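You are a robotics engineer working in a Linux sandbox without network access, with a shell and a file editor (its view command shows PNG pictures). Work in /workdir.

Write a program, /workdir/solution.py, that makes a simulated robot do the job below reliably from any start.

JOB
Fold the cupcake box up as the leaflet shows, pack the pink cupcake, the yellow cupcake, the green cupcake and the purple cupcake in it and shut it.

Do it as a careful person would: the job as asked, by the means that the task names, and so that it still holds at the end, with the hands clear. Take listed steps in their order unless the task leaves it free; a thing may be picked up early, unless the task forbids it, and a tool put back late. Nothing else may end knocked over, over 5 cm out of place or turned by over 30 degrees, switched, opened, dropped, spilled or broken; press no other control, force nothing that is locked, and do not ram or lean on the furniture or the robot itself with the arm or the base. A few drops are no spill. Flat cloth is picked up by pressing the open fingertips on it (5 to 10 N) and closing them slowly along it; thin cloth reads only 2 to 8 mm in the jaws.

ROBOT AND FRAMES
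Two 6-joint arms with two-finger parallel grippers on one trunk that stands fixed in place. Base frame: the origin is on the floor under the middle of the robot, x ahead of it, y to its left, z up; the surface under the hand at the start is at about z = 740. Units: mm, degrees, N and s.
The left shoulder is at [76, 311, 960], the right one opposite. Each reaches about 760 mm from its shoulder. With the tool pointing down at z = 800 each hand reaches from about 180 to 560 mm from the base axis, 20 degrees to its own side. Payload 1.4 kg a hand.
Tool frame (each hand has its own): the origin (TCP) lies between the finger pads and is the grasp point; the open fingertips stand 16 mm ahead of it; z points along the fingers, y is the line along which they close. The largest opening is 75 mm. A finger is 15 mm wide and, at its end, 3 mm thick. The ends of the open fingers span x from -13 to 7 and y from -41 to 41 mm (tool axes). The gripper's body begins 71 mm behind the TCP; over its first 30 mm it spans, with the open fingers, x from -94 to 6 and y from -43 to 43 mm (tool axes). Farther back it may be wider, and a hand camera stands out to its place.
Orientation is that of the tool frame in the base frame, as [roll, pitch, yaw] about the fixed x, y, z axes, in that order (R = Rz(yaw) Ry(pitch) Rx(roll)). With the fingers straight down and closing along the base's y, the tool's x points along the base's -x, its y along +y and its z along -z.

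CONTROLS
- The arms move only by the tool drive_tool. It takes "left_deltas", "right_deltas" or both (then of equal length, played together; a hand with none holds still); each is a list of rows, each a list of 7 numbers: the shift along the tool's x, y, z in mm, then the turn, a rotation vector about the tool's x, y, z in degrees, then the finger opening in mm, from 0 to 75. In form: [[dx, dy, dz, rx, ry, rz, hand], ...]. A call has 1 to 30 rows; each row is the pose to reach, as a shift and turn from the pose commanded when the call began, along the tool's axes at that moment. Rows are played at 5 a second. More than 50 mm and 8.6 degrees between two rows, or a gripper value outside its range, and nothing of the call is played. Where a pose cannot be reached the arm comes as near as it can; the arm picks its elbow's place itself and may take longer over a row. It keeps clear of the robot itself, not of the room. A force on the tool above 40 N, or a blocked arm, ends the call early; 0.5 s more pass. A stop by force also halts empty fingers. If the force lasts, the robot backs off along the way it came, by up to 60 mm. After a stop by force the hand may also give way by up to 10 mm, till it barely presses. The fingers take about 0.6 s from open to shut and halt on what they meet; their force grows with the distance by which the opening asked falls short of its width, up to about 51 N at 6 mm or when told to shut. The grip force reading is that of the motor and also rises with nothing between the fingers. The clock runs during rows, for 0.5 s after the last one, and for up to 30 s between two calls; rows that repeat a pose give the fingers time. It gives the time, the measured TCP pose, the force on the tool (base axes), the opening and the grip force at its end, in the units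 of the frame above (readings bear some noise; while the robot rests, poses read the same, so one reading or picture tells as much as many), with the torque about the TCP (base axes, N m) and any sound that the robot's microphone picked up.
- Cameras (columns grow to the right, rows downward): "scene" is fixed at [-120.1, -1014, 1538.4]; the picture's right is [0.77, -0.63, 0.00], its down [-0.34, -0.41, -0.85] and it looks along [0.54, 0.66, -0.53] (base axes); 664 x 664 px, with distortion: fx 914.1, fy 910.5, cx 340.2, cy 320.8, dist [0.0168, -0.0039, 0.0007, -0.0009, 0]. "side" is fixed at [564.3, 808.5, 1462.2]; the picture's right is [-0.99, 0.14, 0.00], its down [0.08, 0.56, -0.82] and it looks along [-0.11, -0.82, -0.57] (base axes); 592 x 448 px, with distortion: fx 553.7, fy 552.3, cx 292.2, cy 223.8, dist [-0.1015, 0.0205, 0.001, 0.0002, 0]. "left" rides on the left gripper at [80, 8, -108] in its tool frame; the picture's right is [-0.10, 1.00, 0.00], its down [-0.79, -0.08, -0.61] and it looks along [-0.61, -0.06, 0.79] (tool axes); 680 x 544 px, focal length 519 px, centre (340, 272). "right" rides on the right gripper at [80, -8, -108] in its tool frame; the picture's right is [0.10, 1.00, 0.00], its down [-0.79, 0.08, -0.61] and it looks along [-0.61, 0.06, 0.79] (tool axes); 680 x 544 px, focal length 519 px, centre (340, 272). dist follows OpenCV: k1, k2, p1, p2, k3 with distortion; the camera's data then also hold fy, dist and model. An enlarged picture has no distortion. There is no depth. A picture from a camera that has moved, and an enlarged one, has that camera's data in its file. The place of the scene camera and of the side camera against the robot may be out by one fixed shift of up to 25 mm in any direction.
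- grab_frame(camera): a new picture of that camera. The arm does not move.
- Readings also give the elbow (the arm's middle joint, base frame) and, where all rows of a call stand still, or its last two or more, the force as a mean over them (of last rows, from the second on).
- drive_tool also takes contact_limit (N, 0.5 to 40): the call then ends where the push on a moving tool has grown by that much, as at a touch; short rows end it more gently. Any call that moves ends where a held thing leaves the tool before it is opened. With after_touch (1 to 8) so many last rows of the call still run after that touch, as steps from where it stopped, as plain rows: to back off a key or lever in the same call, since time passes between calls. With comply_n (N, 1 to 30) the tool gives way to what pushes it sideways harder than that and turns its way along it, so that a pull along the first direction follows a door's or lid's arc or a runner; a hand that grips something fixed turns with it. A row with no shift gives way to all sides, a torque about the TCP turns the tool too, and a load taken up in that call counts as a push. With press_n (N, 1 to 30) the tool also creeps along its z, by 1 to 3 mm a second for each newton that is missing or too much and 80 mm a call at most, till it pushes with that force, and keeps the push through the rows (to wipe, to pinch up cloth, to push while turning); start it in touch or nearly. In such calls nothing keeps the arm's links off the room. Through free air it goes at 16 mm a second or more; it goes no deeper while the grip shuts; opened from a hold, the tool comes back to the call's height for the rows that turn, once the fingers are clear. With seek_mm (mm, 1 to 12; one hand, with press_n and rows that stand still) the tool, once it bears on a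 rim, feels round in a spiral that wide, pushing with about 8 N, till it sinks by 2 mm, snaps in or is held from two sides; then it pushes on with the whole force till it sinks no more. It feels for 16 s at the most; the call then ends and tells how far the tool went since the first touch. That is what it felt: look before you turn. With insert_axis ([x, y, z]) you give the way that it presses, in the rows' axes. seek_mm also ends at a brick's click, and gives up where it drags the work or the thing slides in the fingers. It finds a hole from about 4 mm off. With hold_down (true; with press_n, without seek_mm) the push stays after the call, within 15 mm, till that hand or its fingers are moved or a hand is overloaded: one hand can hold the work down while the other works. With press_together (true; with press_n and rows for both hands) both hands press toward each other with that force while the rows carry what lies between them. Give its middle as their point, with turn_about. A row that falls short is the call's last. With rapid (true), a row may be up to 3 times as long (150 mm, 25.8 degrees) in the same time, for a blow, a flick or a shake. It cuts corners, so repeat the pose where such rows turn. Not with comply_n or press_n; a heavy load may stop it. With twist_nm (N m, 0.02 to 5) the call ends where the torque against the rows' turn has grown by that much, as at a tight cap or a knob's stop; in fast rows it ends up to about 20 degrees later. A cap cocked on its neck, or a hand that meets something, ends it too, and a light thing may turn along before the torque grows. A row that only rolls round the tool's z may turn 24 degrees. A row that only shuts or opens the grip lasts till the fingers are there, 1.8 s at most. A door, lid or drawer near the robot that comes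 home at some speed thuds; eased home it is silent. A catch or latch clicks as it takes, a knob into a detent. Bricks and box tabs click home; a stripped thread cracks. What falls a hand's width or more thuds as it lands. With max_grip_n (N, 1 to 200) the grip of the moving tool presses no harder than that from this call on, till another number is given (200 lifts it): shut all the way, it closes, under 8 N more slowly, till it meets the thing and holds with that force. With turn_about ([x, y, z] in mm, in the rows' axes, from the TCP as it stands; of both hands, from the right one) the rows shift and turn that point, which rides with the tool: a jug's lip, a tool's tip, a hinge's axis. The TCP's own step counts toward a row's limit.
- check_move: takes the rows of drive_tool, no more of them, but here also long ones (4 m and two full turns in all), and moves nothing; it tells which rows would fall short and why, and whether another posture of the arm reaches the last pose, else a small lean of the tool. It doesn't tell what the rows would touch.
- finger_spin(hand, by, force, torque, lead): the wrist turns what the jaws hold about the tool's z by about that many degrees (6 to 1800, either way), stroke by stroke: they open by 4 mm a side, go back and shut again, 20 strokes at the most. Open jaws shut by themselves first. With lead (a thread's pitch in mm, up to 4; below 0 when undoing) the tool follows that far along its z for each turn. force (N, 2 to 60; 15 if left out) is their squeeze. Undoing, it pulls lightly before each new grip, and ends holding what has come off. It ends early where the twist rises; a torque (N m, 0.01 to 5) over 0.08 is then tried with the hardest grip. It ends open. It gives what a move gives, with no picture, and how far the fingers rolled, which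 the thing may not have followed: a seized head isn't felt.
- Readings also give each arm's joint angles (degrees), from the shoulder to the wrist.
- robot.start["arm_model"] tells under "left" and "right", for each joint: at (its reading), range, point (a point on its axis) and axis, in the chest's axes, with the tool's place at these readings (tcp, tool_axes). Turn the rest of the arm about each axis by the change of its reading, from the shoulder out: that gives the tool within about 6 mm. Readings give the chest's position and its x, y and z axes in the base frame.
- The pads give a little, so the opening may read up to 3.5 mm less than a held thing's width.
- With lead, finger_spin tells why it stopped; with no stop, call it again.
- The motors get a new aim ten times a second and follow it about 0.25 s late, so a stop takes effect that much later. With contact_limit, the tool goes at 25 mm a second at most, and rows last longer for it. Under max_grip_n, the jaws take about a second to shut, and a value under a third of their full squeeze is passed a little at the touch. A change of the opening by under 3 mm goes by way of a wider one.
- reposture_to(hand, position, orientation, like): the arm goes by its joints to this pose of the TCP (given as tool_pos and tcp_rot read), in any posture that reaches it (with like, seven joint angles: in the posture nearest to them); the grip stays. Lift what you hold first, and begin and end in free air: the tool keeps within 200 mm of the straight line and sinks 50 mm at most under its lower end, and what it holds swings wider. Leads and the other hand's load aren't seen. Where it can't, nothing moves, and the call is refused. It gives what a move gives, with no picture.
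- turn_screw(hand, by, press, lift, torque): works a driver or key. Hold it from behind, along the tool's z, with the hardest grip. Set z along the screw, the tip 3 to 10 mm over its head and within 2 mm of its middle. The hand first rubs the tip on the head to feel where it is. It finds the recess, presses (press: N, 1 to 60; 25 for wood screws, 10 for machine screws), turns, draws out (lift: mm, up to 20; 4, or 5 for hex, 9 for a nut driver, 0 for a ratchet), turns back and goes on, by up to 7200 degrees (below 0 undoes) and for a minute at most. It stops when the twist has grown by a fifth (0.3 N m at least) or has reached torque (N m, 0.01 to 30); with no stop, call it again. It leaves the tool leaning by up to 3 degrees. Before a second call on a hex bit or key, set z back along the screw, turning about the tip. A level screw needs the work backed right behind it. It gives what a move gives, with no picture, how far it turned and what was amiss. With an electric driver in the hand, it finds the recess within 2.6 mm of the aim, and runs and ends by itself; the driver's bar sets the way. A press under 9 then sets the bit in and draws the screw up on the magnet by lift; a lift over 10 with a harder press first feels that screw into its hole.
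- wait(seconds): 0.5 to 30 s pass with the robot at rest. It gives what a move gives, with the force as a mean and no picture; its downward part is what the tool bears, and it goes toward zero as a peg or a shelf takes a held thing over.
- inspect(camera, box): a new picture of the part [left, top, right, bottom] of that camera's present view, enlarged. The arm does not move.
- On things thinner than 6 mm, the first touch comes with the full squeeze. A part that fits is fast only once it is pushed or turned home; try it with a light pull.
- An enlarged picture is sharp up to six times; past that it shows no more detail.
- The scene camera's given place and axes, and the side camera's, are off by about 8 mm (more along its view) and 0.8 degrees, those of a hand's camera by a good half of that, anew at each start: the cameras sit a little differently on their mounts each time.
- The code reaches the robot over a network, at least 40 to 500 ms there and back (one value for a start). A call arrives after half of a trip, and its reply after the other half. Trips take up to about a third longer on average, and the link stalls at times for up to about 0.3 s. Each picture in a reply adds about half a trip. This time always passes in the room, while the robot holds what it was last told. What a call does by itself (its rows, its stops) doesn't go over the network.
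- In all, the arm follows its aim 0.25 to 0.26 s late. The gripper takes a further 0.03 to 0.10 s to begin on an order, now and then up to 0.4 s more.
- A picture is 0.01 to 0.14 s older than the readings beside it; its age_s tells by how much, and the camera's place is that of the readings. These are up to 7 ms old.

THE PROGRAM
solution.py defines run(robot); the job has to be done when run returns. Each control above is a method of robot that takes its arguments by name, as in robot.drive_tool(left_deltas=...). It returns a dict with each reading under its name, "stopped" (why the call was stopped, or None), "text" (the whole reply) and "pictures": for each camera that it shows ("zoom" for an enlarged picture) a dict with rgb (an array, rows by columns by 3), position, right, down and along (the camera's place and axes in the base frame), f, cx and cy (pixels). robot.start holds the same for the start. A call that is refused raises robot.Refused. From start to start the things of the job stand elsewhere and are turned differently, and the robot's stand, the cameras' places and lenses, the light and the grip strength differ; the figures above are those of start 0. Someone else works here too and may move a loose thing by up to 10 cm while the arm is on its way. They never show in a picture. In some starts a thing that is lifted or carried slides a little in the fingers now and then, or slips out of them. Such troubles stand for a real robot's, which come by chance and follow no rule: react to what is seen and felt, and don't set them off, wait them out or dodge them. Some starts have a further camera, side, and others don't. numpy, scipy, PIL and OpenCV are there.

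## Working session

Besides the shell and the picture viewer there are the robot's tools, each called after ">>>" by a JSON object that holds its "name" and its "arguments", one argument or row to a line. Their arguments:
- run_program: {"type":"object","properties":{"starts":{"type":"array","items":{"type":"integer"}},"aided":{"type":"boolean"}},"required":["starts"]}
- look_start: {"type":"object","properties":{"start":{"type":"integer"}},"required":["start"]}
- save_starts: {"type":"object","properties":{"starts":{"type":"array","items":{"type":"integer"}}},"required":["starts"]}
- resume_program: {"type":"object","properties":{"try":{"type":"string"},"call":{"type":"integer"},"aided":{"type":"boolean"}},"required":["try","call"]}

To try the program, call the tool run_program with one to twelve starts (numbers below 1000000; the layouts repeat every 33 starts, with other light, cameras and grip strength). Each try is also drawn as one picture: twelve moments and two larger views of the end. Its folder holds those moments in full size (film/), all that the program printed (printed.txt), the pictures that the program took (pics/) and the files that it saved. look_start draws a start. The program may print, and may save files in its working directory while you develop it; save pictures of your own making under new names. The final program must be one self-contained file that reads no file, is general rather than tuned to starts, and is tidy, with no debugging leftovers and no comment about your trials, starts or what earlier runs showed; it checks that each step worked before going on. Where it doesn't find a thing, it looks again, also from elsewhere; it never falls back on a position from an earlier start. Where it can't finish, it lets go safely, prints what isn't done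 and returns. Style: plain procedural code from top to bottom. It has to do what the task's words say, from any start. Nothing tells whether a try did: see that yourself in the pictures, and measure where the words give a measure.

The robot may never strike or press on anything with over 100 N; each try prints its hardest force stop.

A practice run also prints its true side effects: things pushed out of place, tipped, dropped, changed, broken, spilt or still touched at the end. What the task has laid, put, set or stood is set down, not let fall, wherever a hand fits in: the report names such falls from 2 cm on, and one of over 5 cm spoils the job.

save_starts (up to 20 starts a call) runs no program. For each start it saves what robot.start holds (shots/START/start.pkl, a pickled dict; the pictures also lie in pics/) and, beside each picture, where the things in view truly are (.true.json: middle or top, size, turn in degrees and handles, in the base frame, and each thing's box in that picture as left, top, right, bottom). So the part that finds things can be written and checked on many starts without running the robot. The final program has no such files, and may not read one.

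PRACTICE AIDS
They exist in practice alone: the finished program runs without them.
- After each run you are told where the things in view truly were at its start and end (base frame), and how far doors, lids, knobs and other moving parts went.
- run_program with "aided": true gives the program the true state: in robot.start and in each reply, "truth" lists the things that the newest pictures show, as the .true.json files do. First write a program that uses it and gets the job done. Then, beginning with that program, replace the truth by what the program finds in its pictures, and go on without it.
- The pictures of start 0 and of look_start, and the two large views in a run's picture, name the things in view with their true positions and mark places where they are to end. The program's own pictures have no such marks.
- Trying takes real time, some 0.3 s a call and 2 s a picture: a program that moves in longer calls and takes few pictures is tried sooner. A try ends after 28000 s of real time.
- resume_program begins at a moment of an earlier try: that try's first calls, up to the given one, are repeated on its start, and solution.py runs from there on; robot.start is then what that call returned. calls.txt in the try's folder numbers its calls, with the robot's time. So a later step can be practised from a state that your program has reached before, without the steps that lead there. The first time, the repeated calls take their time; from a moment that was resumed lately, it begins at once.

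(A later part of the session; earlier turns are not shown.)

```bash
cd /workdir && sed -n 1,330p src/f_act.py
```

```text
# ---------------------------------------------------------------- motions at the box

GRIPS = [(slant, camera) for slant in (-22, -10, 5, 20, 35) for camera in (1, -1)]
LENGTH = {name: float(((panel["outline"] - panel["crease"]) @ panel["out"]).max()) for name, panel in PANELS.items()}


BOUNDS = {name: (panel["outline"].min(0) - UP * CARD / 2, panel["outline"].max(0) + UP * CARD / 2) for name, panel in PANELS.items()}
# Balls (tool x, y from the pad, z, radius) that cover a finger.
BLADE = np.array([[x, thick / 2, z, radius] for z, thick, radius in ((10, 4, 5), (0, 5, 5), (-10, 6, 5), (-20, 9, 6), (-31, 13, 7), (-44, 18, 9), (-60, 24, 12))
                  for x in np.linspace(6.5 - radius, z - 22.5 + 1.4 * radius, 2 + (10 - z) // 15)])


def box_state(move=np.eye(4), **changes):
    return move, {**BOX["angles"], **changes}


def clearance(motions, states, touched=(), phases=slice(None), cakes=()):
    """How far the hand keeps off the cakes and off the box in each of its states; the fingers may meet the touched panels."""
    T, opening = stacked([motion[phases] for motion in motions])[:2]
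    fingers = [(BLADE[:, :3] + Y * opening[..., None, None] / 2) * [1, side, 1] for side in (1, -1)]
    body = np.broadcast_to(HULL[:-1], opening.shape + HULL[:-1].shape)
    points = np.concatenate([body, *fingers], -2) @ np.swapaxes(T[..., :3, :3], -1, -2) + T[..., None, :3, 3]
    radii = np.r_[RADII[:len(HULL) - 1], BLADE[:, 3], BLADE[:, 3]]
    gaps = np.full(len(motions), 99.0)
    for cake in cakes:
        gaps = np.minimum(gaps, (np.linalg.norm(points - cake - UP * CAKE, axis=-1) - radii - CAKE).min((1, 2)))
    for move, angles in states:
        for name, (low, high) in BOUNDS.items():
            frame = move @ folded(name, angles)
            local = apply(inverse(frame), points)
            gap = np.linalg.norm(np.maximum(np.maximum(low - local, local - high), 0.0), axis=-1) - radii
            lying = frame[2, 2] > 0.98 and apply(frame, high)[2] < 15.0
            gaps = np.minimum(gaps, gap[..., :len(HULL) - 1 if lying or name in touched else None].min((1, 2)))
    return gaps


def clear_of(motions, *states_and_limits):
    """The motions that keep off the box, or else those that come nearest to it."""
    gaps = clearance(motions, *states_and_limits)
    log("   best gap %.0f" % gaps.max()) if gaps.max() < 0 else None
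    return [motion for motion, gap in zip(motions, gaps) if gap >= min(5.0, gaps.max() - 2.0)]


def crease_frame(name, angles=None):
    """A frame on a panel's crease: x is the way out when the panel lies flat, z the way that it folds."""
    panel = PANELS[name]
    frame = pose(np.stack([panel["out"], -panel["axis"], UP], 1), panel["crease"])
    return folded(panel["parent"], angles or BOX["angles"]) @ frame


def framed(frame, motion):
    return [moved(frame, phase) for phase in motion]


def ray(angle):
    return X * cos(angle) + UP * sin(angle)


def finger_step(point, lean, grip, opening, force=NO_FORCE, finger=1):
    """A step, in a crease's frame, with the end of the outer (1) or inner (-1) finger's pad at the point.

    The tool leans outwards; grip gives its slant along the crease, towards its camera, and the camera's side."""
    back, (slant, camera) = ray(90.0 - lean), grip
    T = tool(point + back * 6.5 * abs(sin(slant)), -back * cos(slant) - Y * camera * sin(slant), Y * camera)
    sign = finger * np.sign(T[0, 1])
    return step(shift(-sign * opening / 2 * T[:3, 1]) @ T, opening, force, sign)


def rest_after(angle):
    """About where a crease springs back to after it was folded this far."""
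    return 0.56 * angle - 6.0


def fold_motion(length, angle, top, grip):
    """Slips a finger under a raised flap, pinches it and turns it about its crease."""
    lean = float(np.clip(70.0 - angle, 90.0 - top, 45.0))
    back, level = ray(90.0 - lean), 90.0 - lean
    clearance = np.clip(length * sin(angle) / 3.0 - 1.0, 1.5, 4.0)
    held = min(20.0, (length * sin(angle) - 3.0 * sin(lean) - clearance) / cos(lean) / cos(level - angle))

    def fork(opening, offset=NO_FORCE):
        point = length * ray(angle) + 1.5 * ray(angle - 90.0) - back * held * cos(level - angle)
        return finger_step(point + offset, lean, grip, opening)

    def pinch(a, opening=0.0, force=0.0, lift=0.0):
        return finger_step((length - held) * ray(a) + opening / 2 * ray(a - 90.0) + UP * lift, 90.0 - a, grip, opening, -UP * force)

    rest = rest_after(top) + 10.0
    return [[fork(30.0, X * 22.0 + back * 50.0 + UP * 5.0), fork(30.0, X * 22.0 + back * 12.0)],
            [fork(30.0, X * 22.0), fork(30.0, -X)],
            [fork(opening) for opening in (24.0, 18.0, 13.0, 9.0, 5.0, 0.0)],
            [pinch(a, force=4.0) for a in np.linspace(level, top, 5)],
            [pinch((top + rest) / 2, force=1.0), pinch(rest), pinch(rest, 36.0), pinch(rest, 36.0, lift=50.0)]]


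def fold_task(name, top):
    frame = crease_frame(name) @ shift(-X * 6.0)
    motions = [framed(frame, fold_motion(LENGTH[name], BOX["angles"][name], top, grip)) for grip in GRIPS[:8]]
    return [clear_of(motions, [box_state(**{name: 0.0})])]


def straddle(grip, height, lean, opening, inside, force=NO_FORCE):
    """A step with the jaws astride the front wall, the inner finger this far inside it."""
    return finger_step(np.array([-inside - 3.0, 0.0, height]) + 3.0 * ray(-lean), lean, grip, opening, force, -1)


def seat_phases(grip):
    """The jaws close on both front walls; then they hold lightly and slide down, which puts the tabs into their slots."""
    return [[straddle(grip, 17.0, 0.0, 22.0, 20.5, -UP * 3.0), straddle(grip, 24.0, 0.0, 0.0, 3.3, -UP * 2.0)],
            [straddle(grip, 12.0, 0.0, 0.0, 3.3, -UP * 14.0), straddle(grip, 12.0, 0.0, 0.0, 3.3)],
            [straddle(grip, 12.0, 0.0, 25.0, 15.8), straddle(grip, 15.0, 0.0, OPEN, 60.0), straddle(grip, 90.0, 0.0, OPEN, 60.0)]]


def roll_motion(angle, bent, grip):
    """Stands the front wall up and rolls the inner wall over the ears.

    While the two are in line, the inner finger does it; if the inner wall is bent over, the outer one stands the wall up."""
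    def push(point, lean, opening, force=NO_FORCE):
        return finger_step(point + 3.0 * ray(-lean), lean, grip, opening, force, -1)

    def under(a, offset=NO_FORCE, force=0.0):
        return push(112.0 * ray(a) + 3.5 * ray(a - 90.0) - held * ray(40.0) + offset, 50.0, 0.0, force * ray(a + 90.0))

    def behind(a, offset=NO_FORCE, force=0.0, radius=42.0, lean=46.0, opening=OPEN):
        return finger_step(radius * ray(a) + 1.5 * ray(a - 90.0) + offset, lean, grip, opening, force * ray(a + 105.0))

    held = min(22.0, (112.0 * sin(angle) - 8.0) / sin(40.0))
    down = [straddle(grip, *state, -UP * 6.0 - X) for state in ((48.0, 25.0, 46.0, 40.0), (35.0, 12.0, 40.0, 38.0), (20.0, 0.0, 33.0, 32.0))]
    if not bent:
        start = [[under(angle, X * 25.0 + ray(40.0) * 40.0 + UP * 20.0)], [under(angle, X * 25.0), under(angle, -X * 2.0)]]
        work = [under(a, force=2.5) for a in np.linspace(angle, max(angle, 40.0), 3)[1:]]
        work += [push(92.0 * ray(a) + 1.5 * ray(a - 90.0), lean, opening, 2.5 * ray(a + 90.0))
                 for a, lean, opening in ((56.0, 46.0, 0.0), (73.0, 42.0, 0.0), (90.0, 42.0, 45.0))]
        work += [push(np.array([-3.0, 0.0, 55.0]) + 38.0 * ray(a), 42.0, opening, 3.5 * ray(a + 90.0) - X)
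                 for a, opening in ((120.0, 50.0), (150.0, 55.0), (178.0, 60.0))]
    else:
        start = [[behind(angle, X * 10.0 + ray(44.0) * 70.0)], [behind(angle, X * 9.0), behind(angle)]]
        work = [behind((angle + 90.0) / 2, force=3.0), behind(90.0, force=6.0)]
        work += [behind(90.0, NO_FORCE, 6.0, *state) for state in ((42.0, 30.0, 48.0), (31.0, 20.0, 44.0), (23.0, 8.0, 42.0))]
        work += [straddle(grip, 32.0, 0.0, 25.0, 23.5, -UP * 3.0 - X * 2.0), straddle(grip, 32.0, 0.0, 0.0, 3.3, -UP * 2.0)]
        return [*start, [], work, work[-1:], [], [], *seat_phases(grip)[1:]]
    return [*start, [], work, [], down, *seat_phases(grip)]


def roll_task():
    angles = BOX["angles"]
    bent = angles["rim"] + angles["inner"] >= 45.0 and angles["front"] >= 35.0
    places = [(0, 120), (0, 170)] if bent else [(x, y) for x in (-30, 0, 30) for y in (18, 28, 38)]
    return [[framed(crease_frame("front"), roll_motion(angles["front"], bent, grip)) for grip in GRIPS[2:8]],
            clear_of([motion for x, y in places for motion in press_motions([x, y, CARD], -UP * 18.0, 0.35)], [box_state()])]


def seat_task():
    return [[framed(crease_frame("front"), [[straddle(grip, 90.0, 0.0, 60.0, 45.0)], [straddle(grip, 40.0, 0.0, 60.0, 45.0)], [], [], [],
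                                            [straddle(grip, 18.0, 0.0, 50.0, 40.0)], *seat_phases(grip)]) for grip in GRIPS[2:8]]]


def squeeze_motion(length, angle, top, grip):
    """Folds a standing wall over: the inner finger holds the floor down while the outer one closes on the wall and presses it."""
    inside = min(69.0 - length * cos(angle), 62.0)
    top = min(top, 125.0 + math.degrees(math.asin(min(1.0, (inside - 8.0) * cos(35.0) / length))))

    def thumb(lean, opening, offset=NO_FORCE, force=0.0):
        return finger_step(np.array([-inside, 0.0, CARD / 2]) + offset, -lean, grip, opening, -UP * force - X * 5.5 * (opening < 45.0), -1)

    def gap(a, lean):
        if a < 90.0 + lean:
            return (inside + length * cos(a)) * cos(lean) + length * sin(a) * sin(lean) + 1.5
        return (inside * sin(a) + 1.5 - 1.5 * cos(a)) / sin(a - lean)

    leans = {a: min(np.interp(a, [min(angle, 70.0), 112.0], [0.0, 35.0]), bearing([inside + 0.78 * length * cos(a), 0.78 * length * sin(a)]))
             for a in np.linspace(angle, top, 10)}
    return [[thumb(0.0, OPEN, X * 6.0 + UP * (length + 25.0)), thumb(0.0, OPEN, X * 6.0 + UP * 14.0)],
            [thumb(0.0, OPEN, UP * 8.0 - X * 2.0), thumb(0.0, OPEN, -UP * 5.0), thumb(0.0, OPEN, force=18.0)], [],
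            [thumb(lean, min(OPEN, gap(a, lean) - 1.5), force=18.0) for a, lean in leans.items()],
            [thumb(35.0, 50.0, force=13.0), thumb(10.0, OPEN, force=10.0), thumb(5.0, OPEN), thumb(5.0, OPEN, X * 15.0 + UP * (length + 25.0))]]


def squeeze_task(name, top):
    """Folds a side wall or a wing over. A lid that is off the table is pressed down flat on the way."""
    flat = {"back": 0.0, "lid": 0.0}
    frame = crease_frame(name, flat)
    motions = [framed(frame, squeeze_motion(LENGTH[name], BOX["angles"][name], top, grip)) for grip in GRIPS[2:]]
    return [clear_of(motions, [box_state(**flat, **{name: 0.0})])]


def pinch_pose(point, way, slant, camera):
    """The tool reaching along way over a flat panel's edge, with its tips at the point and a finger on either face."""
    return tool(point, rot(UP * slant * camera) @ way, np.cross(UP, way) * camera)


def pinch_motion(poses, back=(), opening=40.0, aside=0.0, force=NO_FORCE):
    """Pinches a panel with the tool at the first pose, takes it through the rest (with a force) and back, and lets go.

    While it is free, the panel's edge stands aside along the tool's y."""
    first, last = (T @ shift(Y * aside) for T in (poses[0], [*poses, *back][-1]))
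    return [[step(first @ shift(-UP * 50.0), opening)], [step(first, opening)], [step(poses[0], 0.0)],
            [step(T, 0.0, force * i / (len(poses) - 1)) for i, T in enumerate(poses)][1:],
            [step(T, 0.0) for T in back] + [step(last, opening), step(last @ shift(-UP * 50.0), opening)]]


def wall_motion(wall, along, grip, moves, angles, undo, force):
    """Takes a standing wall by its top, and the box through these moves with the wall at these angles."""
    poses = [M @ folded(wall, {**BOX["angles"], wall: a}) @ wall_pinch(wall, along, *grip) for M, a in zip(moves, angles)]
    aside = apply(inverse(poses[0]) @ folded(wall, BOX["angles"]), tip_of(wall_pinch(wall, along, *grip, 5.0)))[1]
    return pinch_motion(poses, poses[::-1] if undo else (), aside=aside, force=force)


def wall_pinch(name, along, slant, camera, depth=20.0):
    panel = PANELS[name]
    middle = panel["crease"] + UP * (3.3 if name == "front" else 0.0)
    return pinch_pose(middle + panel["out"] * (LENGTH[name] - depth) + np.abs(panel["axis"]) * along, -panel["out"], slant, camera)


def walls_to_hold():
    """The walls by which the box can be taken."""
    angles = BOX["angles"]
    return [name for name in SIDES if 40.0 < angles[name] < 115.0] + ["front"] * (angles["inner"] > 70.0)


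def wall_motions(walls, alongs, moves, unfold=0.0, undo=False, force=NO_FORCE):
    motions = []
    for wall in walls:
        angles = (90.0 if wall == "front" else 93.0 if BOX["angles"][wall] > 75.0 else 80.0) - np.linspace(0.0, unfold, len(moves))
        motions += clear_of([wall_motion(wall, along, grip, moves, angles, undo, force) for along in alongs for grip in GRIPS],
                            [box_state()], [wall, "rim", "inner"] + ["left front ear", "right front ear"] * (wall == "front"), slice(3))
    return motions


def press_motions(point, force, along=0.0, leans=(14, 24, 34, 44)):
    """Ways to hold the card down at a point with the shut fingertips; the force leans by a share of the tool's lean."""
    motions = []
    for lean, way in [(0, 0)] + [(lean, way) for lean in leans for way in range(0, 360, 45)]:
        for roll in range(0, 360, 90):
            T = tool(point, -UP * cos(lean) - heading(way) * sin(lean), heading(way + roll))
            T = shift(UP * (np.abs(T[2, :2]) @ [6.5, 3.0])) @ T
            above = [step(shift(UP * height) @ T, 0.0) for height in (65.0, 35.0, 10.0)]
            push = force + heading(way) * force[2] * sin(lean * along)
            motions.append([above, [step(T, 0.0), step(T, 0.0, push)], [], [], [step(T, 0.0), above[0]]])
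    return motions


def drag_motions(moves, points):
    """Ways to slide the flat card through these moves with the shut fingertips pressed on it at one of the points."""
    motions = []
    for point in np.column_stack([points, np.full(len(points), CARD)]):
        path = np.array([apply(move, point) for move in moves])
        pulls = np.gradient(path, axis=0) * 4.0 * (len(path) - 1) / max(np.linalg.norm(np.diff(path, axis=0), axis=1).sum(), 10.0)
        if map_value("table", apply(place_pose(BOX["place"]), path)).min() > 12.0:
            for above, press, _, _, leave in clear_of(press_motions(point, -UP * 7.0, leans=(16, 32)), [box_state()]):
                work = [step(shift(spot - point) @ press[0][0], 0.0, pull - UP * 7.0) for spot, pull in zip(path, pulls)]
                motions.append([above, press, [], work, moved(shift(path[-1] - point), leave)])
    return motions


def rim_task(y, force):
    """Presses on the rolled wall's top, with the fingertips' long side across it and level, or lower on the inside."""
    motions = press_motions(np.array([0.0, y, 58.0]), -UP * force, leans=(14,))
    return [[motion for motion in motions if abs(motion[1][0][0][1, 0]) > 0.7 and motion[1][0][0][1, 2] < 0.01]]


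def hold_flat(name, top, sideways=0.0):
    """Ways to hold a flap on the table, clear of the rest of the box as it is tilted about the flap's crease."""
    panel = PANELS[name]
    point = panel["crease"] + panel["out"] * LENGTH[name] * 0.55 + UP * CARD / 2
    points = [point + [x, -4.0, 0.0] for x in (-58.0, 58.0)] if name == "front" else [point]
    return clear_of([motion for point in points for motion in press_motions(point, -UP * 17.0 - panel["out"] * sideways, 0.35)],
                    tipped(name, top)[1::2])


def lift_motion(length, top, grip):
    """Lifts the edge of a flat part, length beyond the crease, by the friction of the shut tips pushing against it."""
    def at(angle, gap=0.0, height=0.0, push=0.0, down=0.0):
        return finger_step(ray(angle) * (length + 3.0 + gap) + UP * (height - 1.2), -14.0, grip, 0.0, -ray(angle) * push - UP * down)

    arc = [at(a, push=6.5) for a in np.linspace(0.0, top, 8)]
    leave = [at(top * 0.7, push=6.0), at(top * 0.35, push=4.0), at(top * 0.3), at(top * 0.3, 20.0), at(top * 0.3, 20.0, 40.0)]
    return [[at(0.0, 12.0, 50.0)], [at(0.0, 12.0), at(0.0, 12.0, down=5.0), at(0.0, push=8.5, down=5.0)], [], arc, leave]


def lever_task(name, top):
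    """Breaks a side wall's crease: one hand holds the wall down, the other lifts the far edge of the flat card."""
    frame = crease_frame(name) @ turn(NO_FORCE, UP * 180.0)
    length = 2.0 * abs(PANELS[name]["crease"][0]) + LENGTH[name]
    return [[framed(frame, lift_motion(length, top, grip)) for grip in GRIPS[:8]],
            hold_flat(name, top, 3.0)]


def tipped(name, top):
    """The states of the box while it is tilted about a flap's crease."""
    panel = PANELS[name]
    return [box_state(turn(panel["crease"], -panel["axis"] * a), **{name: a}) for a in np.linspace(0.0, top, 6)]


def tilt_task(name, top):
    """Breaks a flap's crease: one hand holds the flap down, the other lifts the box by a standing wall."""
    moves, side = [move for move, _ in tipped(name, top)], name in SIDES
    force = moves[-1][:3, :3] @ (PANELS[name]["out"] * 5.0 + UP * 2.0) * side
    motions = wall_motions(walls_to_hold(), (30, 55) if name == "front" else (-40, 40), moves, 0.7 * top * side, True, force)
    return [motions, hold_flat(name, top)]


def ear_task(name, top):
    """One hand pinches an ear from above and turns it inwards, the other keeps the box from turning along.

    The first time, that end of the box is lifted a little, so that the ear does not catch on the flat wall beside it."""
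    panel, angle = PANELS[name], BOX["angles"][name]
    up, lift = PANELS[panel["parent"]]["out"], turn(-panel["out"] * 81.5, panel["axis"] * 3.5 * (angle < 60.0))
    states = [(angle, 0.0), *((a, np.clip(2.0 - a / 45.0, 0.3, 1.0)) for a in np.linspace(angle, top, 8)), ((top + 90.0) / 2, 0.3), (90.0, 0.0)]
    motions = []
    for slant, camera in GRIPS:
        T = pinch_pose(panel["crease"] + panel["out"] * 42.0 + up * 4.0, -up, slant, camera)
        poses = [between(np.eye(4), lift, share) @ folded(name, {panel["parent"]: 94.0, name: a}) @ T for a, share in states]
        motions.append(pinch_motion(poses[:9], poses[9:], 30.0, force=-up * 1.5))
    places = [(0, 190), (0, 270)] if "front" in name or BOX["angles"]["front"] > 5.0 else [(0, -170), (-50 * up[0], -120), (0, -110)]
    return [clear_of(motions, [box_state()], [name], slice(3, 4)),
            clear_of([motion for x, y in places for motion in press_motions([x, y, CARD], -UP * 10.0)], [box_state()])]


def raise_task(top):
    """Breaks the back wall's crease: one hand holds the tray down, the other lifts the lid by its flap."""
    angles = [*np.linspace(BOX["angles"]["back"], top, 6), top * 0.7, rest_after(top)]
    motions = []
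    for grip in GRIPS:
        poses = [folded("flap", {**BOX["angles"], "back": angle}) @ wall_pinch("flap", 0.0, *grip) for angle in angles]
        motions.append(pinch_motion(poses[:6], poses[6:], 30.0))
    return [motions, clear_of([motion for x in (-25, 25) for motion in press_motions([x, -10.0, CARD], -UP * 14.0, 0.35)], [box_state()])]
```

```bash
cd /workdir && sed -n 331,520p src/f_act.py
```

```text
def lid_point(back, lid, radius, off=0.0):
    """A point off the lid's outer face, in the frame of the back wall's crease."""
    return LENGTH["back"] * ray(back) + radius * ray(back + lid) + (1.5 + off) * ray(back + lid - 90.0)


def lid_step(back, lid, radius, lean, grip, force=0.0, off=0.0):
    push = force * ray(back + lid + 90.0) - X * 0.5 * (30.0 < lid < 70.0)
    return finger_step(lid_point(back, lid, radius, off) + 3.0 * ray(-lean), lean, grip, 0.0, push, -1)


def bend_motion(back, lid, grip):
    """The shut fingers slip under the lid's end, stand the back wall up against the ears and break the lid's crease."""
    def under(angle, offset=NO_FORCE, force=0.0):
        point = lid_point(angle, lid, LENGTH["lid"] + 1.5) + 7.0 * ray(-50.0) - held * ray(40.0) + offset
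        return finger_step(point, 50.0, grip, 0.0, force * ray(angle + 90.0), -1)

    held = min(22.0, (lid_point(back, lid, LENGTH["lid"])[2] - 6.5) / sin(40.0))
    stand = [under(angle, force=0.8) for angle in np.linspace(back, max(back, 42.0 - lid), 3)[1:]]
    stand += [lid_step(*state, 130.0, 48.0, grip, force) for *state, force in ((65.0, lid, 1.0), (88.0, lid, 1.0), (90.0, 14.0, 2.3), (90.0, 26.0, 1.5))]
    leave = [lid_step(*state, 130.0, 50.0, grip, 0.0, off) for *state, off in ((70.0, 16.0, 0.0), (50.0, 10.0, 0.0), (40.0, 6.0, 15.0))]
    return [[under(back, X * 25.0 + ray(40.0) * 40.0 + UP * 30.0)], [under(back, X * 25.0), under(back, -X * 2.0)], [],
            stand, leave + [step(shift(X * 40.0 + UP * 40.0) @ leave[-1][0], 0.0)]]


def bend_task():
    angles = BOX["angles"]
    holds = [motion for x in (-40, -20, 20, 40) for y in (-30, -15, 0) for motion in press_motions([x, y, CARD], -UP * 16.0, 0.35)]
    return [[framed(crease_frame("back"), bend_motion(angles["back"], angles["lid"], grip)) for grip in GRIPS[:8]],
            clear_of(holds, [box_state(back=90.0, lid=12.0)])]


def tuck_states(flap):
    """The lid's and its flap's angle while the flap is tucked in, and the force that the flap then takes."""
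    states = [(61.0, flap), (63.0, (2.0 * flap + 108.0) / 3.0), (65.0, (flap + 216.0) / 3.0), (67.0, 108.0), (74.0, 106.0), (81.0, 104.0)]
    return [(lid, angle, min(5.0, (angle - flap) / 11.0)) for lid, angle in states]


def shut_motion(back, lid, flap, grip):
    """The shut fingers push the lid over; then one stays on it while the other backs the box up against the tucking hand."""
    def astride(angle, forward=0.0, down=1.2, behind=3.5, height=43.0):
        point = lid_point(90.0, angle, 55.0) + X * 2.0
        span = X * behind + UP * height - point
        return finger_step(point, bearing([span[0], -span[2]]), grip, np.linalg.norm(span), -X * forward - UP * down, -1)

    near = lid_step(back, lid, 130.0, 50.0, grip, off=25.0)
    over = [lid_step(max(back, 62.0), lid + 3.0, 110.0, 50.0, grip, 0.7), lid_step(max(back, 76.0), lid + 10.0, 80.0, 48.0, grip, 0.9),
            lid_step(90.0, max(lid + 10.0, 28.0), 65.0, 45.0, grip, 1.2), lid_step(90.0, max(lid, 56.0), 55.0, 20.0, grip, 1.5)]
    return [[step(shift(X * 30.0 + UP * 50.0) @ near[0], 0.0)], [near, lid_step(back, lid, 130.0, 50.0, grip, off=4.0)],
            over + [astride(57.0, 0.8, 1.2, 16.0, 66.0), astride(58.0, 0.8, 1.2, 14.0), astride(58.0, 0.8)],
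            [astride(angle, 0.8 + 0.6 * force * sin(angle + bent - 90.0)) for angle, bent, force in tuck_states(flap)] + [astride(83.0, 0.5, 4.0)],
            [astride(85.0, 0.0, 5.0, 15.0), astride(85.0, 0.0, 0.0, 15.0), step(shift(UP * 60.0) @ astride(85.0, behind=15.0)[0], OPEN)]]


def tuck_motion(flap, grip):
    """The shut fingers back the front wall up while the lid comes over, and then push the lid's flap in behind it."""
    def at(point, force=NO_FORCE):
        return finger_step(point + X * 3.0, 40.0, grip, 0.0, force, -1)

    def on_flap(lid, angle, force=0.0, off=0.0):
        root = X * (LENGTH["lid"] * sin(lid) - 163.0) + UP * (LENGTH["back"] + LENGTH["lid"] * cos(lid))
        return at(root + 30.0 * ray(90.0 - lid - angle) + (1.5 + off) * ray(180.0 - lid - angle), force * ray(-lid - angle))

    return [[at(X * 40.0 + UP * 100.0), at(X * 15.0 + UP * 42.0)], [at(X * 1.5 + UP * 42.0)],
            [at(X * 45.0 + UP * 50.0), at(X * 55.0 + UP * 150.0), on_flap(58.0, flap, off=18.0)],
            [on_flap(*state) for state in tuck_states(flap)] + [at(X * 3.0 + UP * 70.0)],
            [at(X * 45.0 + UP * 110.0)]]


def shut_task():
    back, lid, flap = (BOX["angles"][name] for name in ("back", "lid", "flap"))
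    return [[framed(crease_frame("back"), shut_motion(back, lid, flap, grip)) for grip in GRIPS[:8]],
            [framed(crease_frame("front"), tuck_motion(flap, grip)) for grip in GRIPS[:8]]]


# ---------------------------------------------------------------- carrying the motions out

def hold_still(robot, seconds):
    while seconds >= 0.5:
        robot.wait(seconds=min(seconds, 30.0))
        seconds -= 30.0


def make_way(robot, hand):
    if ARM[hand]["watches"] is None:
        park(robot, hand)


def lowest(T, opening):
    return apply(T, [[x, side * (opening / 2 + y), 16.0] for x in (-6.5, 6.5) for y in (0.0, 3.0) for side in (-1, 1)])[:, 2].min()


def feel_table(robot, hand, target):
    """Touches the table below a step. Returns how much higher the arm's readings put it than it is."""
    T, opening, _, finger = target
    if map_value("table", tip_of(T)[None])[0] < 25.0:
        return 0.0
    T = shift(UP * (TABLE_Z - lowest(T, opening))) @ T
    drive(robot, hand, [step(shift(UP * 8.0) @ T, opening)], 0.3)
    drive(robot, hand, [step(T, opening, -UP * 5.0, finger)], 0.12, rest=1); log("   felt %.1f" % (lowest(tool_pose(hand), opening) - TABLE_Z))
    return float(np.clip(lowest(tool_pose(hand), opening) - TABLE_Z + 0.7, -6.0, 6.0))


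def perform(robot, task, hold=0.0, pace=0.5, early=False, feel=False):
    """Does a task: the worker comes near, takes hold, works and leaves, while the helper, if any, holds the box down.

    With early the helper lets go first; with feel the worker feels for the table before it slips under the card."""
    hand, (above, near, take, work, leave, *alone), *help = prepare(task)
    helper = OTHER[hand]
    make_way(robot, helper)
    if help:
        make_way(robot, hand)
        travel(robot, helper, help[0][0][0])
        drive(robot, helper, help[0][0][1:], 0.6)
        drive(robot, helper, help[0][1], 0.2); say("hold", helper)
    travel(robot, hand, above[0])
    drive(robot, hand, above[1:], 0.6)
    if feel:
        lift = shift(UP * feel_table(robot, hand, near[0]))
        near, take, work = (moved(lift, phase) for phase in (near, take, work))
    drive(robot, hand, near, 0.18); say("near", hand)
    if take:
        drive(robot, hand, take, 0.2, rest=3); say("take", hand)
    plans = {hand: work, helper: help[0][3]} if help and help[0][3] else {hand: work}
    drive_together(robot, plans, pace, slips=0 if take else 3); say("work", hand, *[helper] * len(help))
    hold_still(robot, hold)
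    if early:
        drive(robot, hand, leave[:1], rest=2)
        drive(robot, helper, help[0][4], 0.3)
    drive(robot, hand, leave, 0.5, slips=3); say("left", hand)
    if help and not early:
        drive(robot, helper, help[0][4], 0.3, slips=3)
    for steps, squeeze in zip(alone, (200, 200, 8, 200)):
        make_way(robot, helper)
        drive(robot, hand, steps, 0.25, rest=4, slips=3, max_grip_n=squeeze); say("alone", hand)
    park(robot, hand)


def shut_lid(robot, task):
    hand, (above, near, over, follow, press), (beside, back_up, reach, tuck, away) = prepare(task)
    helper = OTHER[hand]
    make_way(robot, hand)
    travel(robot, helper, beside[0])
    drive(robot, helper, beside[1:] + back_up, 0.25); say("hold", helper)
    travel(robot, hand, above[0])
    drive(robot, hand, near + over, 0.22, slips=3); say("over", hand)
    if (tip_of(tool_pose(hand)) - tip_of(over[-1][0]))[2] > 7.5:
        drive(robot, hand, over[-2::-1] + near[::-1], 0.22)
        raise Trouble("the lid does not go down")
    drive(robot, helper, reach, 0.4); say("reach", helper)
    drive_together(robot, {hand: follow, helper: tuck}, 0.15, slips=3); say("tuck", hand, helper)
    drive(robot, helper, away, 0.4)
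    drive(robot, hand, press, 0.2, slips=3); say("press", hand)


def carry_tasks(way):
    """Tasks that take the box some of this way, the best first: by a wall that stands, or else by pressing on the card."""
    def slides(part):
        return [inverse(place_pose(here)) @ place_pose(here + part * t) for t in np.linspace(0, 1, 7)]

    here, walls, shares = BOX["place"], walls_to_hold(), (1.0, 0.7, 0.5, 0.3)
    for share in shares if walls else ():
        yield way * share, [wall_motions(walls, (-35, 35), slides(way * share))]
    for share in () if BOX["loading"] else shares:
        moves, straight = slides(way * share), way * share * [1, 1, 0]
        if not walls and abs(way[2] * share) >= 3.0:
            yield way * share, [drag_motions(moves, [(50, -110), (-50, -110), (0, -165)]), drag_motions(moves, [(50, 110), (-50, 110), (0, 200), (0, 275)])]
            yield way * share, [drag_motions(moves, [(105 * side, y) for y in (-110, 0, 110)]) for side in (-1, 1)]
        if np.linalg.norm(way[:2]) > 25.0 or abs(way[2] * share) < 3.0:
            yield straight, [drag_motions(slides(straight), [(0, 30)])]


def carry(robot, goal, tolerance):
    """Slides the box to a place, in several goes if need be."""
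    for goes in range(5):
        way = way_between(BOX["place"], goal)
        if way_length(BOX["place"], goal) < tolerance:
            return
        for part, task in carry_tasks(way):
            if all(task) and best_way([stacked(motions) for motions in task], place_pose(BOX["place"]), SIDE)[0] > 2.0:
                break
        else:
            if goes:
                return
            raise Trouble("the box cannot be moved that way")
        perform(robot, task, pace=0.5 if walls_to_hold() else 0.35)
        BOX["place"] = BOX["place"] + part; wanted = BOX["place"]
        look(robot); log("   carried", len(task), BOX["place"].round(), "for", wanted.round())
        tolerance += 30.0
```

```bash
cd /workdir && cat src/f_job.py
```

```text
# ---------------------------------------------------------------- the first look round

def calibration_poses(hand, place, count=6):
    """Poses, far apart in the joints, from which a hand's camera sees much of the blank's outline."""
    B = place_pose(place)
    outline = apply(B, np.vstack([points for name, (points, _) in EDGES.items() if name not in ("base", "back", "lid")]))[::5]
    poses = np.vstack([viewpoints(hand, apply(B, [0, y, 0]), d) for y in (-120, 0, 120, 240) for d in (300, 380, 480)])
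    tips, balls = tip_of(poses), arm_balls(hand, joints_at(hand, poses))
    poses = poses[(tips[:, 2] > TABLE_Z + 110) & (tips[:, 1] * SIDE[hand] > -160) & (tips[:, 0] > 225) & (room_around(balls).min(-1) > 30.0)]
    C = poses @ ARM[hand]["mount"]
    local = np.einsum("nji,nkj->nki", C[:, :3, :3], outline[None] - C[:, None, :3, 3])
    u, v = (np.abs(local[..., 0]) / np.maximum(local[..., 2], 1.0), local[..., 1] / np.maximum(local[..., 2], 1.0))
    shown = (u < 0.61) & (v > -0.49) & (v < 0.24) & ~((v > -0.19) & (u > 0.22) & (u < 0.52 + v))
    merit = np.minimum(shown.mean(1), 0.6) - (tip_of(poses)[:, 2] - TABLE_Z) / 1000.0
    poses = poses[np.argsort(-merit)[:(merit > merit.max() - 0.2).sum()]]
    q, chosen = joint_angles(hand, poses), [0]
    while len(chosen) < count:
        chosen.append(int(np.linalg.norm((q[:, None] - q[chosen]) * [1, 1, 1, 1, 1, 0.5], axis=-1).min(1).argmax()))
    return poses[sorted(chosen, key=lambda i: q[i, 5])]


def sight_blank(view, place):
    """The camera's pose in the blank's frame, or None if the blank does not fit this view."""
    found = find_blank([view], place, 110.0, place[2] + np.arange(-10, 11, 2))[0]
    fitted = dict(view)
    return inverse(place_pose(found)) @ fitted["C"] if fit_camera(fitted, found) else None


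def spot_blank(robot):
    """Finds the flat blank, from other places if the first views do not show it. Returns the views."""
    views = []
    for target in (BOX["place"][:2], (450, -300), (450, 200), (600, 0)):
        for hand in SIDE:
            park(robot, hand, np.array([*target, TABLE_Z], float))
        views += [grab(robot, camera) for camera in CAMERAS]
        BOX["place"], fit = find_blank(views)
        log("blank", BOX["place"], "%.2f" % fit)
        if fit > 0.45:
            return views
    raise Trouble("the flat box is not to be seen")


def survey(robot):
    """Finds the blank, the table and the cupcakes, and uses the blank to learn how the arms and cameras truly stand."""
    BOX["place"], BOX["angles"] = WORK * [1, 1, 0], dict.fromkeys(CREASES, 0.0)
    first = [view_of(picture, camera) for camera, picture in CAMERAS.items() if camera not in ARM]
    for _ in range(3):
        views = spot_blank(robot)
        map_table(first + views, BOX["place"])
        sightings, tips = {}, {}
        for hand in SIDE:
            own = []
            for T in calibration_poses(hand, BOX["place"]):
                try:
                    travel(robot, hand, step(T, OPEN))
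                except Trouble as trouble:
                    print("While looking round,", trouble)
                own.append(grab(robot, hand))
            park(robot, hand)
            ARM[hand]["fingers"], tips[hand] = find_fingers(own)
            views += own
            for view in views:
                if view["camera"] == hand and tips[hand] is not None:
                    view["seen"] &= ~ARM[hand]["fingers"]
            sightings[hand] = [(view, C) for view in own for C in [sight_blank(view, BOX["place"])] if C is not None]
        log("sightings", [len(own) for own in sightings.values()])
        fixed = [view for view in views if view["camera"] not in ARM]
        again = [grab(robot, view["camera"]) for view in first]
        if way_length(find_blank(fixed)[0], find_blank(again)[0]) < 25.0 and min(map(len, sightings.values())) >= 3:
            break
    else:
        raise Trouble("the cameras could not be matched to the flat box")
    BOX["place"] = calibrate(sightings, tips, BOX["place"])
    for camera in {view["camera"] for view in first}:
        view = enlarge(robot, camera, surroundings(60.0))
        C = view and sight_blank(view, BOX["place"])
        log(camera, C is not None)
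        if C is not None:
            FIXED[camera] = place_pose(BOX["place"]) @ C @ inverse(view["given"])
    views += first + again
    for view in views:
        view["C"] = true_camera(view["camera"], view["given"])
    map_table(views, BOX["place"])
    for colour in FROSTING:
        spot = find_cake(views, colour)
        if spot is None:
            spot_cake(robot, colour)
        else:
            CAKES[colour] = spot
    map_table(views, BOX["place"])


# ---------------------------------------------------------------- the job

TILT = 55.0
UNDER_TRAY = [(x, y, 0) for x in (-70, 70) for y in (-90, 75)]
UPRIGHT = 87.0  # a side wall that leans out more holds its ears too high for the front wall to roll over them


def let_go(robot):
    """Opens each hand that is at work and draws it back along its fingers."""
    for hand in SIDE:
        if ARM[hand]["watches"] is None:
            T, opening = tool_pose(hand), min(OPEN, jaw_gap(hand) + 20.0)
            try:
                drive(robot, hand, [step(T, opening)], rest=3, max_grip_n=200)
                drive(robot, hand, [step(raised(hand, T @ shift(-UP * 60.0), 0.0), opening)], 0.3)
            except Trouble as trouble:
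                print("While letting go,", trouble)


def persist(robot, tries, done, act, *arguments):
    """Acts, and looks at the result, till it is as it should be."""
    BOX["shunned"] = []
    for _ in range(tries):
        if done():
            return
        try:
            act(robot, *arguments)
        except Trouble as trouble:
            print("Trying again:", trouble); log("TROUBLE", trouble); say("state", "left", "right")
            BOX["shunned"].append(BOX["goal"])
            doubt_all()
            let_go(robot)
        look(robot)
    if not done():
        raise Trouble("it did not work in %d tries" % tries)


def bring(robot, make, *arguments, resting=((-60, 0, 0), (60, 0, 0)), then=(), states=(), suits=()):
    """Moves the box to where a task, and if it can be those that follow it, are easy. Returns the task."""
    log("==", make.__name__, arguments, "t%.0f" % D.get("t", 0))
    for _ in range(4):
        task = make(*arguments); began = _time.time()
        needs = [off_the_robot(box_state(), *states)]
        way = best_place([*then, task], np.array(resting), [*needs, *suits])[1]
        if way is None and (then or suits):
            way = best_place([task], np.array(resting), needs)[1]
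        log("   place", BOX["place"].round(), "->", way is not None and np.round(way).tolist(), "%.1fs" % (_time.time() - began))
        if way is None:
            raise Trouble("there is no room to work on the box")
        BOX["goal"] = way[-1] if way else BOX["place"]
        for goal in way:
            carry(robot, goal, 5.0)
        task = make(*arguments)
        if not way or best_way([stacked(motions) for motions in task], place_pose(BOX["place"]), SIDE)[0] > 0.0:
            return task
    raise Trouble("the box does not go where it should")


def across(name, *distances):
    return [PANELS[name]["crease"] + PANELS[name]["out"] * distance for distance in distances]


def at_angle(angle, make, name, *arguments):
    """The task as it will be when this panel stands at the angle."""
    now, BOX["angles"][name] = BOX["angles"][name], angle
    task = make(name, *arguments)
    BOX["angles"][name] = now
    return task


def raise_flap(robot, name):
    """The next step in standing a flap up: its crease is broken, then it is folded up, then it is folded over."""
    angle, top = BOX["angles"][name], 95.0 if name == "flap" else 104.0
    missed, BOX["forked"] = BOX["forked"] == name and angle < 16.0, None
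    if angle < 9.0 or missed:
        by_wall = bool(walls_to_hold())
        task = bring(robot, tilt_task if by_wall else lever_task, name, TILT, resting=across(name, 0, 30),
                     then=[at_angle(18.0, fold_task, name, top)], states=tipped(name, TILT))
        perform(robot, task, 2.0, 0.5 if by_wall else 0.25, early=by_wall)
        expect(name, 18.0)
    elif angle < 45.0:
        task, BOX["forked"] = bring(robot, fold_task, name, top, resting=across(name, -10, 10)), name
        perform(robot, task, 0.0 if name == "flap" else 5.0, feel=angle < 25.0)
        expect(name, 44.0 if name == "flap" else 58.0)
    else:
        over = 155.0 if name in SIDES and name not in BOX["squeezed"] else 172.0
        perform(robot, bring(robot, squeeze_task, name, over, resting=across(name, -45, 0)), 10.0, 0.3)
        BOX["squeezed"].append(name)
        expect(name, rest_after(over) + 4.0)


def turn_ear(robot, name):
    perform(robot, bring(robot, ear_task, name, 155.0), 10.0)
    expect(name, 92.0)


def roll_front(robot):
    """The next step in closing the front: its crease is broken, it is rolled over the ears, and its tabs are pressed home."""
    angles = BOX["angles"]
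    if angles["front"] < 5.0:
        perform(robot, bring(robot, tilt_task, "front", 28.5, resting=across("front", 0, 30), states=tipped("front", 28.5)), 2.0, early=True)
        expect("front", 13.0)
    elif angles["front"] < 75.0:
        BOX["clicks"] = 0
        perform(robot, bring(robot, roll_task), 0.0, 0.3, feel=angles["front"] < 15.0)
        for name, angle in (("front", 90.0), ("rim", 75.0), ("inner", 105.0)):
            expect(name, angle)
    elif BOX.pop("unseated", False):
        perform(robot, bring(robot, seat_task))
    else:
        perform(robot, bring(robot, rim_task, -76.0, 25.0), 1.0)
        BOX["latched"], BOX["unseated"] = BOX["clicks"] > 0, True
        for name in ("front", "rim", "inner"):
            expect(name, 90.0)
        if BOX["latched"]:
            BOX["held"] = {"front", "rim", "inner", "left front ear", "right front ear"}
            BOX["angles"].update(dict.fromkeys(BOX["held"], 90.0))


def ready_lid(robot):
    """The next step in easing the lid: the back wall's crease is broken, and then the lid's."""
    if BOX["angles"]["back"] < 8.0:
        perform(robot, bring(robot, raise_task, 50.0, states=[box_state(back=25.0), box_state(back=50.0)]), 2.0)
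        expect("back", 15.0)
    else:
        perform(robot, bring(robot, bend_task, states=[box_state(back=angle) for angle in (25.0, 40.0, 55.0)]), 3.0, 0.3)
        expect("back", 41.0)
        expect("lid", 10.0)


def pack_next(robot):
    """Puts the first cupcake that is not yet packed into a free place in the tray, or a later one that is in its way."""
    slots = apply(place_pose(BOX["place"]), SLOTS)
    gaps = np.linalg.norm((slots[:, None] - list(CAKES.values()))[..., :2], axis=-1).min(1)
    goal = slots[gaps.clip(max=44.0).argmax()]
    left_out = [colour for colour in FROSTING if not packed(colour)]
    transfer(robot, max(left_out, key=lambda colour: min(-1.5, best_transfer(CAKES[colour], goal, other_cakes(colour))[0])), goal)


def close_lid(robot):
    if BOX["angles"]["lid"] < 80.0:
        BOX["pressed"] = False
        shut_lid(robot, bring(robot, shut_task, resting=UNDER_TRAY))
        for name, angle in (("back", 88.0), ("lid", 92.0), ("flap", 86.0)):
            expect(name, angle)
    else:
        perform(robot, bring(robot, rim_task, -71.0, 8.0), 1.0)
        BOX["pressed"] = True


def move_aside(robot, colour):
    spot = spot_aside(colour); log("aside", colour, CAKES[colour], spot)
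    if spot is not None:
        transfer(robot, colour, spot)
    BOX["aside"].add(colour)


def make_room(robot):
    for colour in sorted(CAKES, key=lambda colour: -CAKES[colour][1]):
        try:
            persist(robot, 3, lambda: colour in BOX["aside"], move_aside, colour)
        except Trouble as trouble:
            print("The %s cupcake stays where it is:" % colour, trouble); log("TROUBLE stays", colour)


def stands(name, best, least):
    """Whether a panel is at the best angle or, if squeezing it again and again does not get it there, at the least."""
    return BOX["angles"][name] >= max(least, best - max(0, BOX["squeezed"].count(name) - 2))


def leaning_sides():
    """The side walls that are not yet upright; one that has been may sag a little."""
    BOX["upright"] |= {name for name in SIDES if stands(name, UPRIGHT, UPRIGHT - 3.0)}
    return [name for name in SIDES if name not in BOX["upright"] or BOX["angles"][name] < UPRIGHT - 4.0]


def raise_side(robot):
    """The next step in standing the side walls up: one is raised far enough to lift the box by, then the other is done."""
    low, high = sorted(SIDES, key=BOX["angles"].get)
    if BOX["angles"][high] < 9.0:
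        name = max(SIDES, key=lambda name: best_place([lever_task(name, TILT)], np.array(across(name, 0, 30)), [off_the_robot(*tipped(name, TILT))])[0])
    elif BOX["angles"][low] < 45.0:
        name = high if BOX["angles"][high] < 45.0 else low
    else:
        name = min(leaning_sides(), key=lambda name: cost_of(squeeze_task(name, 155.0)))
    raise_flap(robot, name)


def fold_sides(robot):
    persist(robot, 22, lambda: not leaning_sides(), raise_side)


def fold_ears(robot):
    ears = list(EARS)
    while ears:
        ears.sort(key=lambda name: cost_of(ear_task(name, 155.0)))
        name = ears.pop(0)
        persist(robot, 6, lambda: BOX["angles"][name] >= 85.0, turn_ear, name)


def fold_front(robot):
    persist(robot, 14, lambda: BOX.get("latched"), roll_front)


def work_on_lid(robot):
    """The next step in readying the lid. The wings are folded over last, so that nothing bends them back again."""
    angles = BOX["angles"]
    flat = [name for name in WINGS if angles[name] < 45.0]
    leaning = [name for name in WINGS if not stands(name, 92.5 if angles["back"] < 8.0 else 89.5, 89.5)]
    ears = [name for name in EARS if "back" in name and angles[name] < 82.0 and angles["back"] < 8.0]
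    if flat:
        raise_flap(robot, min(flat, key=lambda name: (angles[name] < 9.0, cost_of(tilt_task(name, TILT)))))
    elif angles["flap"] < 35.0:
        raise_flap(robot, "flap")
    elif ears:
        turn_ear(robot, ears[0])
    elif leaning:
        raise_flap(robot, min(leaning, key=lambda name: cost_of(squeeze_task(name, 172.0))))
    else:
        ready_lid(robot)


def fold_lid(robot):
    persist(robot, 24, lambda: BOX["angles"]["back"] > 28.0 and min(map(BOX["angles"].get, WINGS)) >= 89.5, work_on_lid)


def ready_tray(robot):
    bring(robot, shut_task, resting=UNDER_TRAY, suits=[suits_packing])
    BOX["loading"] = True


def pack_cakes(robot):
    persist(robot, 4, lambda: BOX["loading"], ready_tray)
    persist(robot, 10, lambda: all(map(packed, FROSTING)), pack_next)


def shut_box(robot):
    """Shuts the lid. It stays down only if its flap is tucked in behind the front wall."""
    CAKES.clear()
    persist(robot, 5, lambda: BOX.get("pressed") and BOX["angles"]["lid"] > 80.0, close_lid)


STAGES = [("find the box and the cupcakes", survey), ("make room", make_room), ("fold the sides up", fold_sides),
          ("turn the ears in", fold_ears), ("roll the front wall", fold_front), ("fold the lid's wings and flap", fold_lid),
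          ("pack the cupcakes", pack_cakes), ("shut the box", shut_box)]
```

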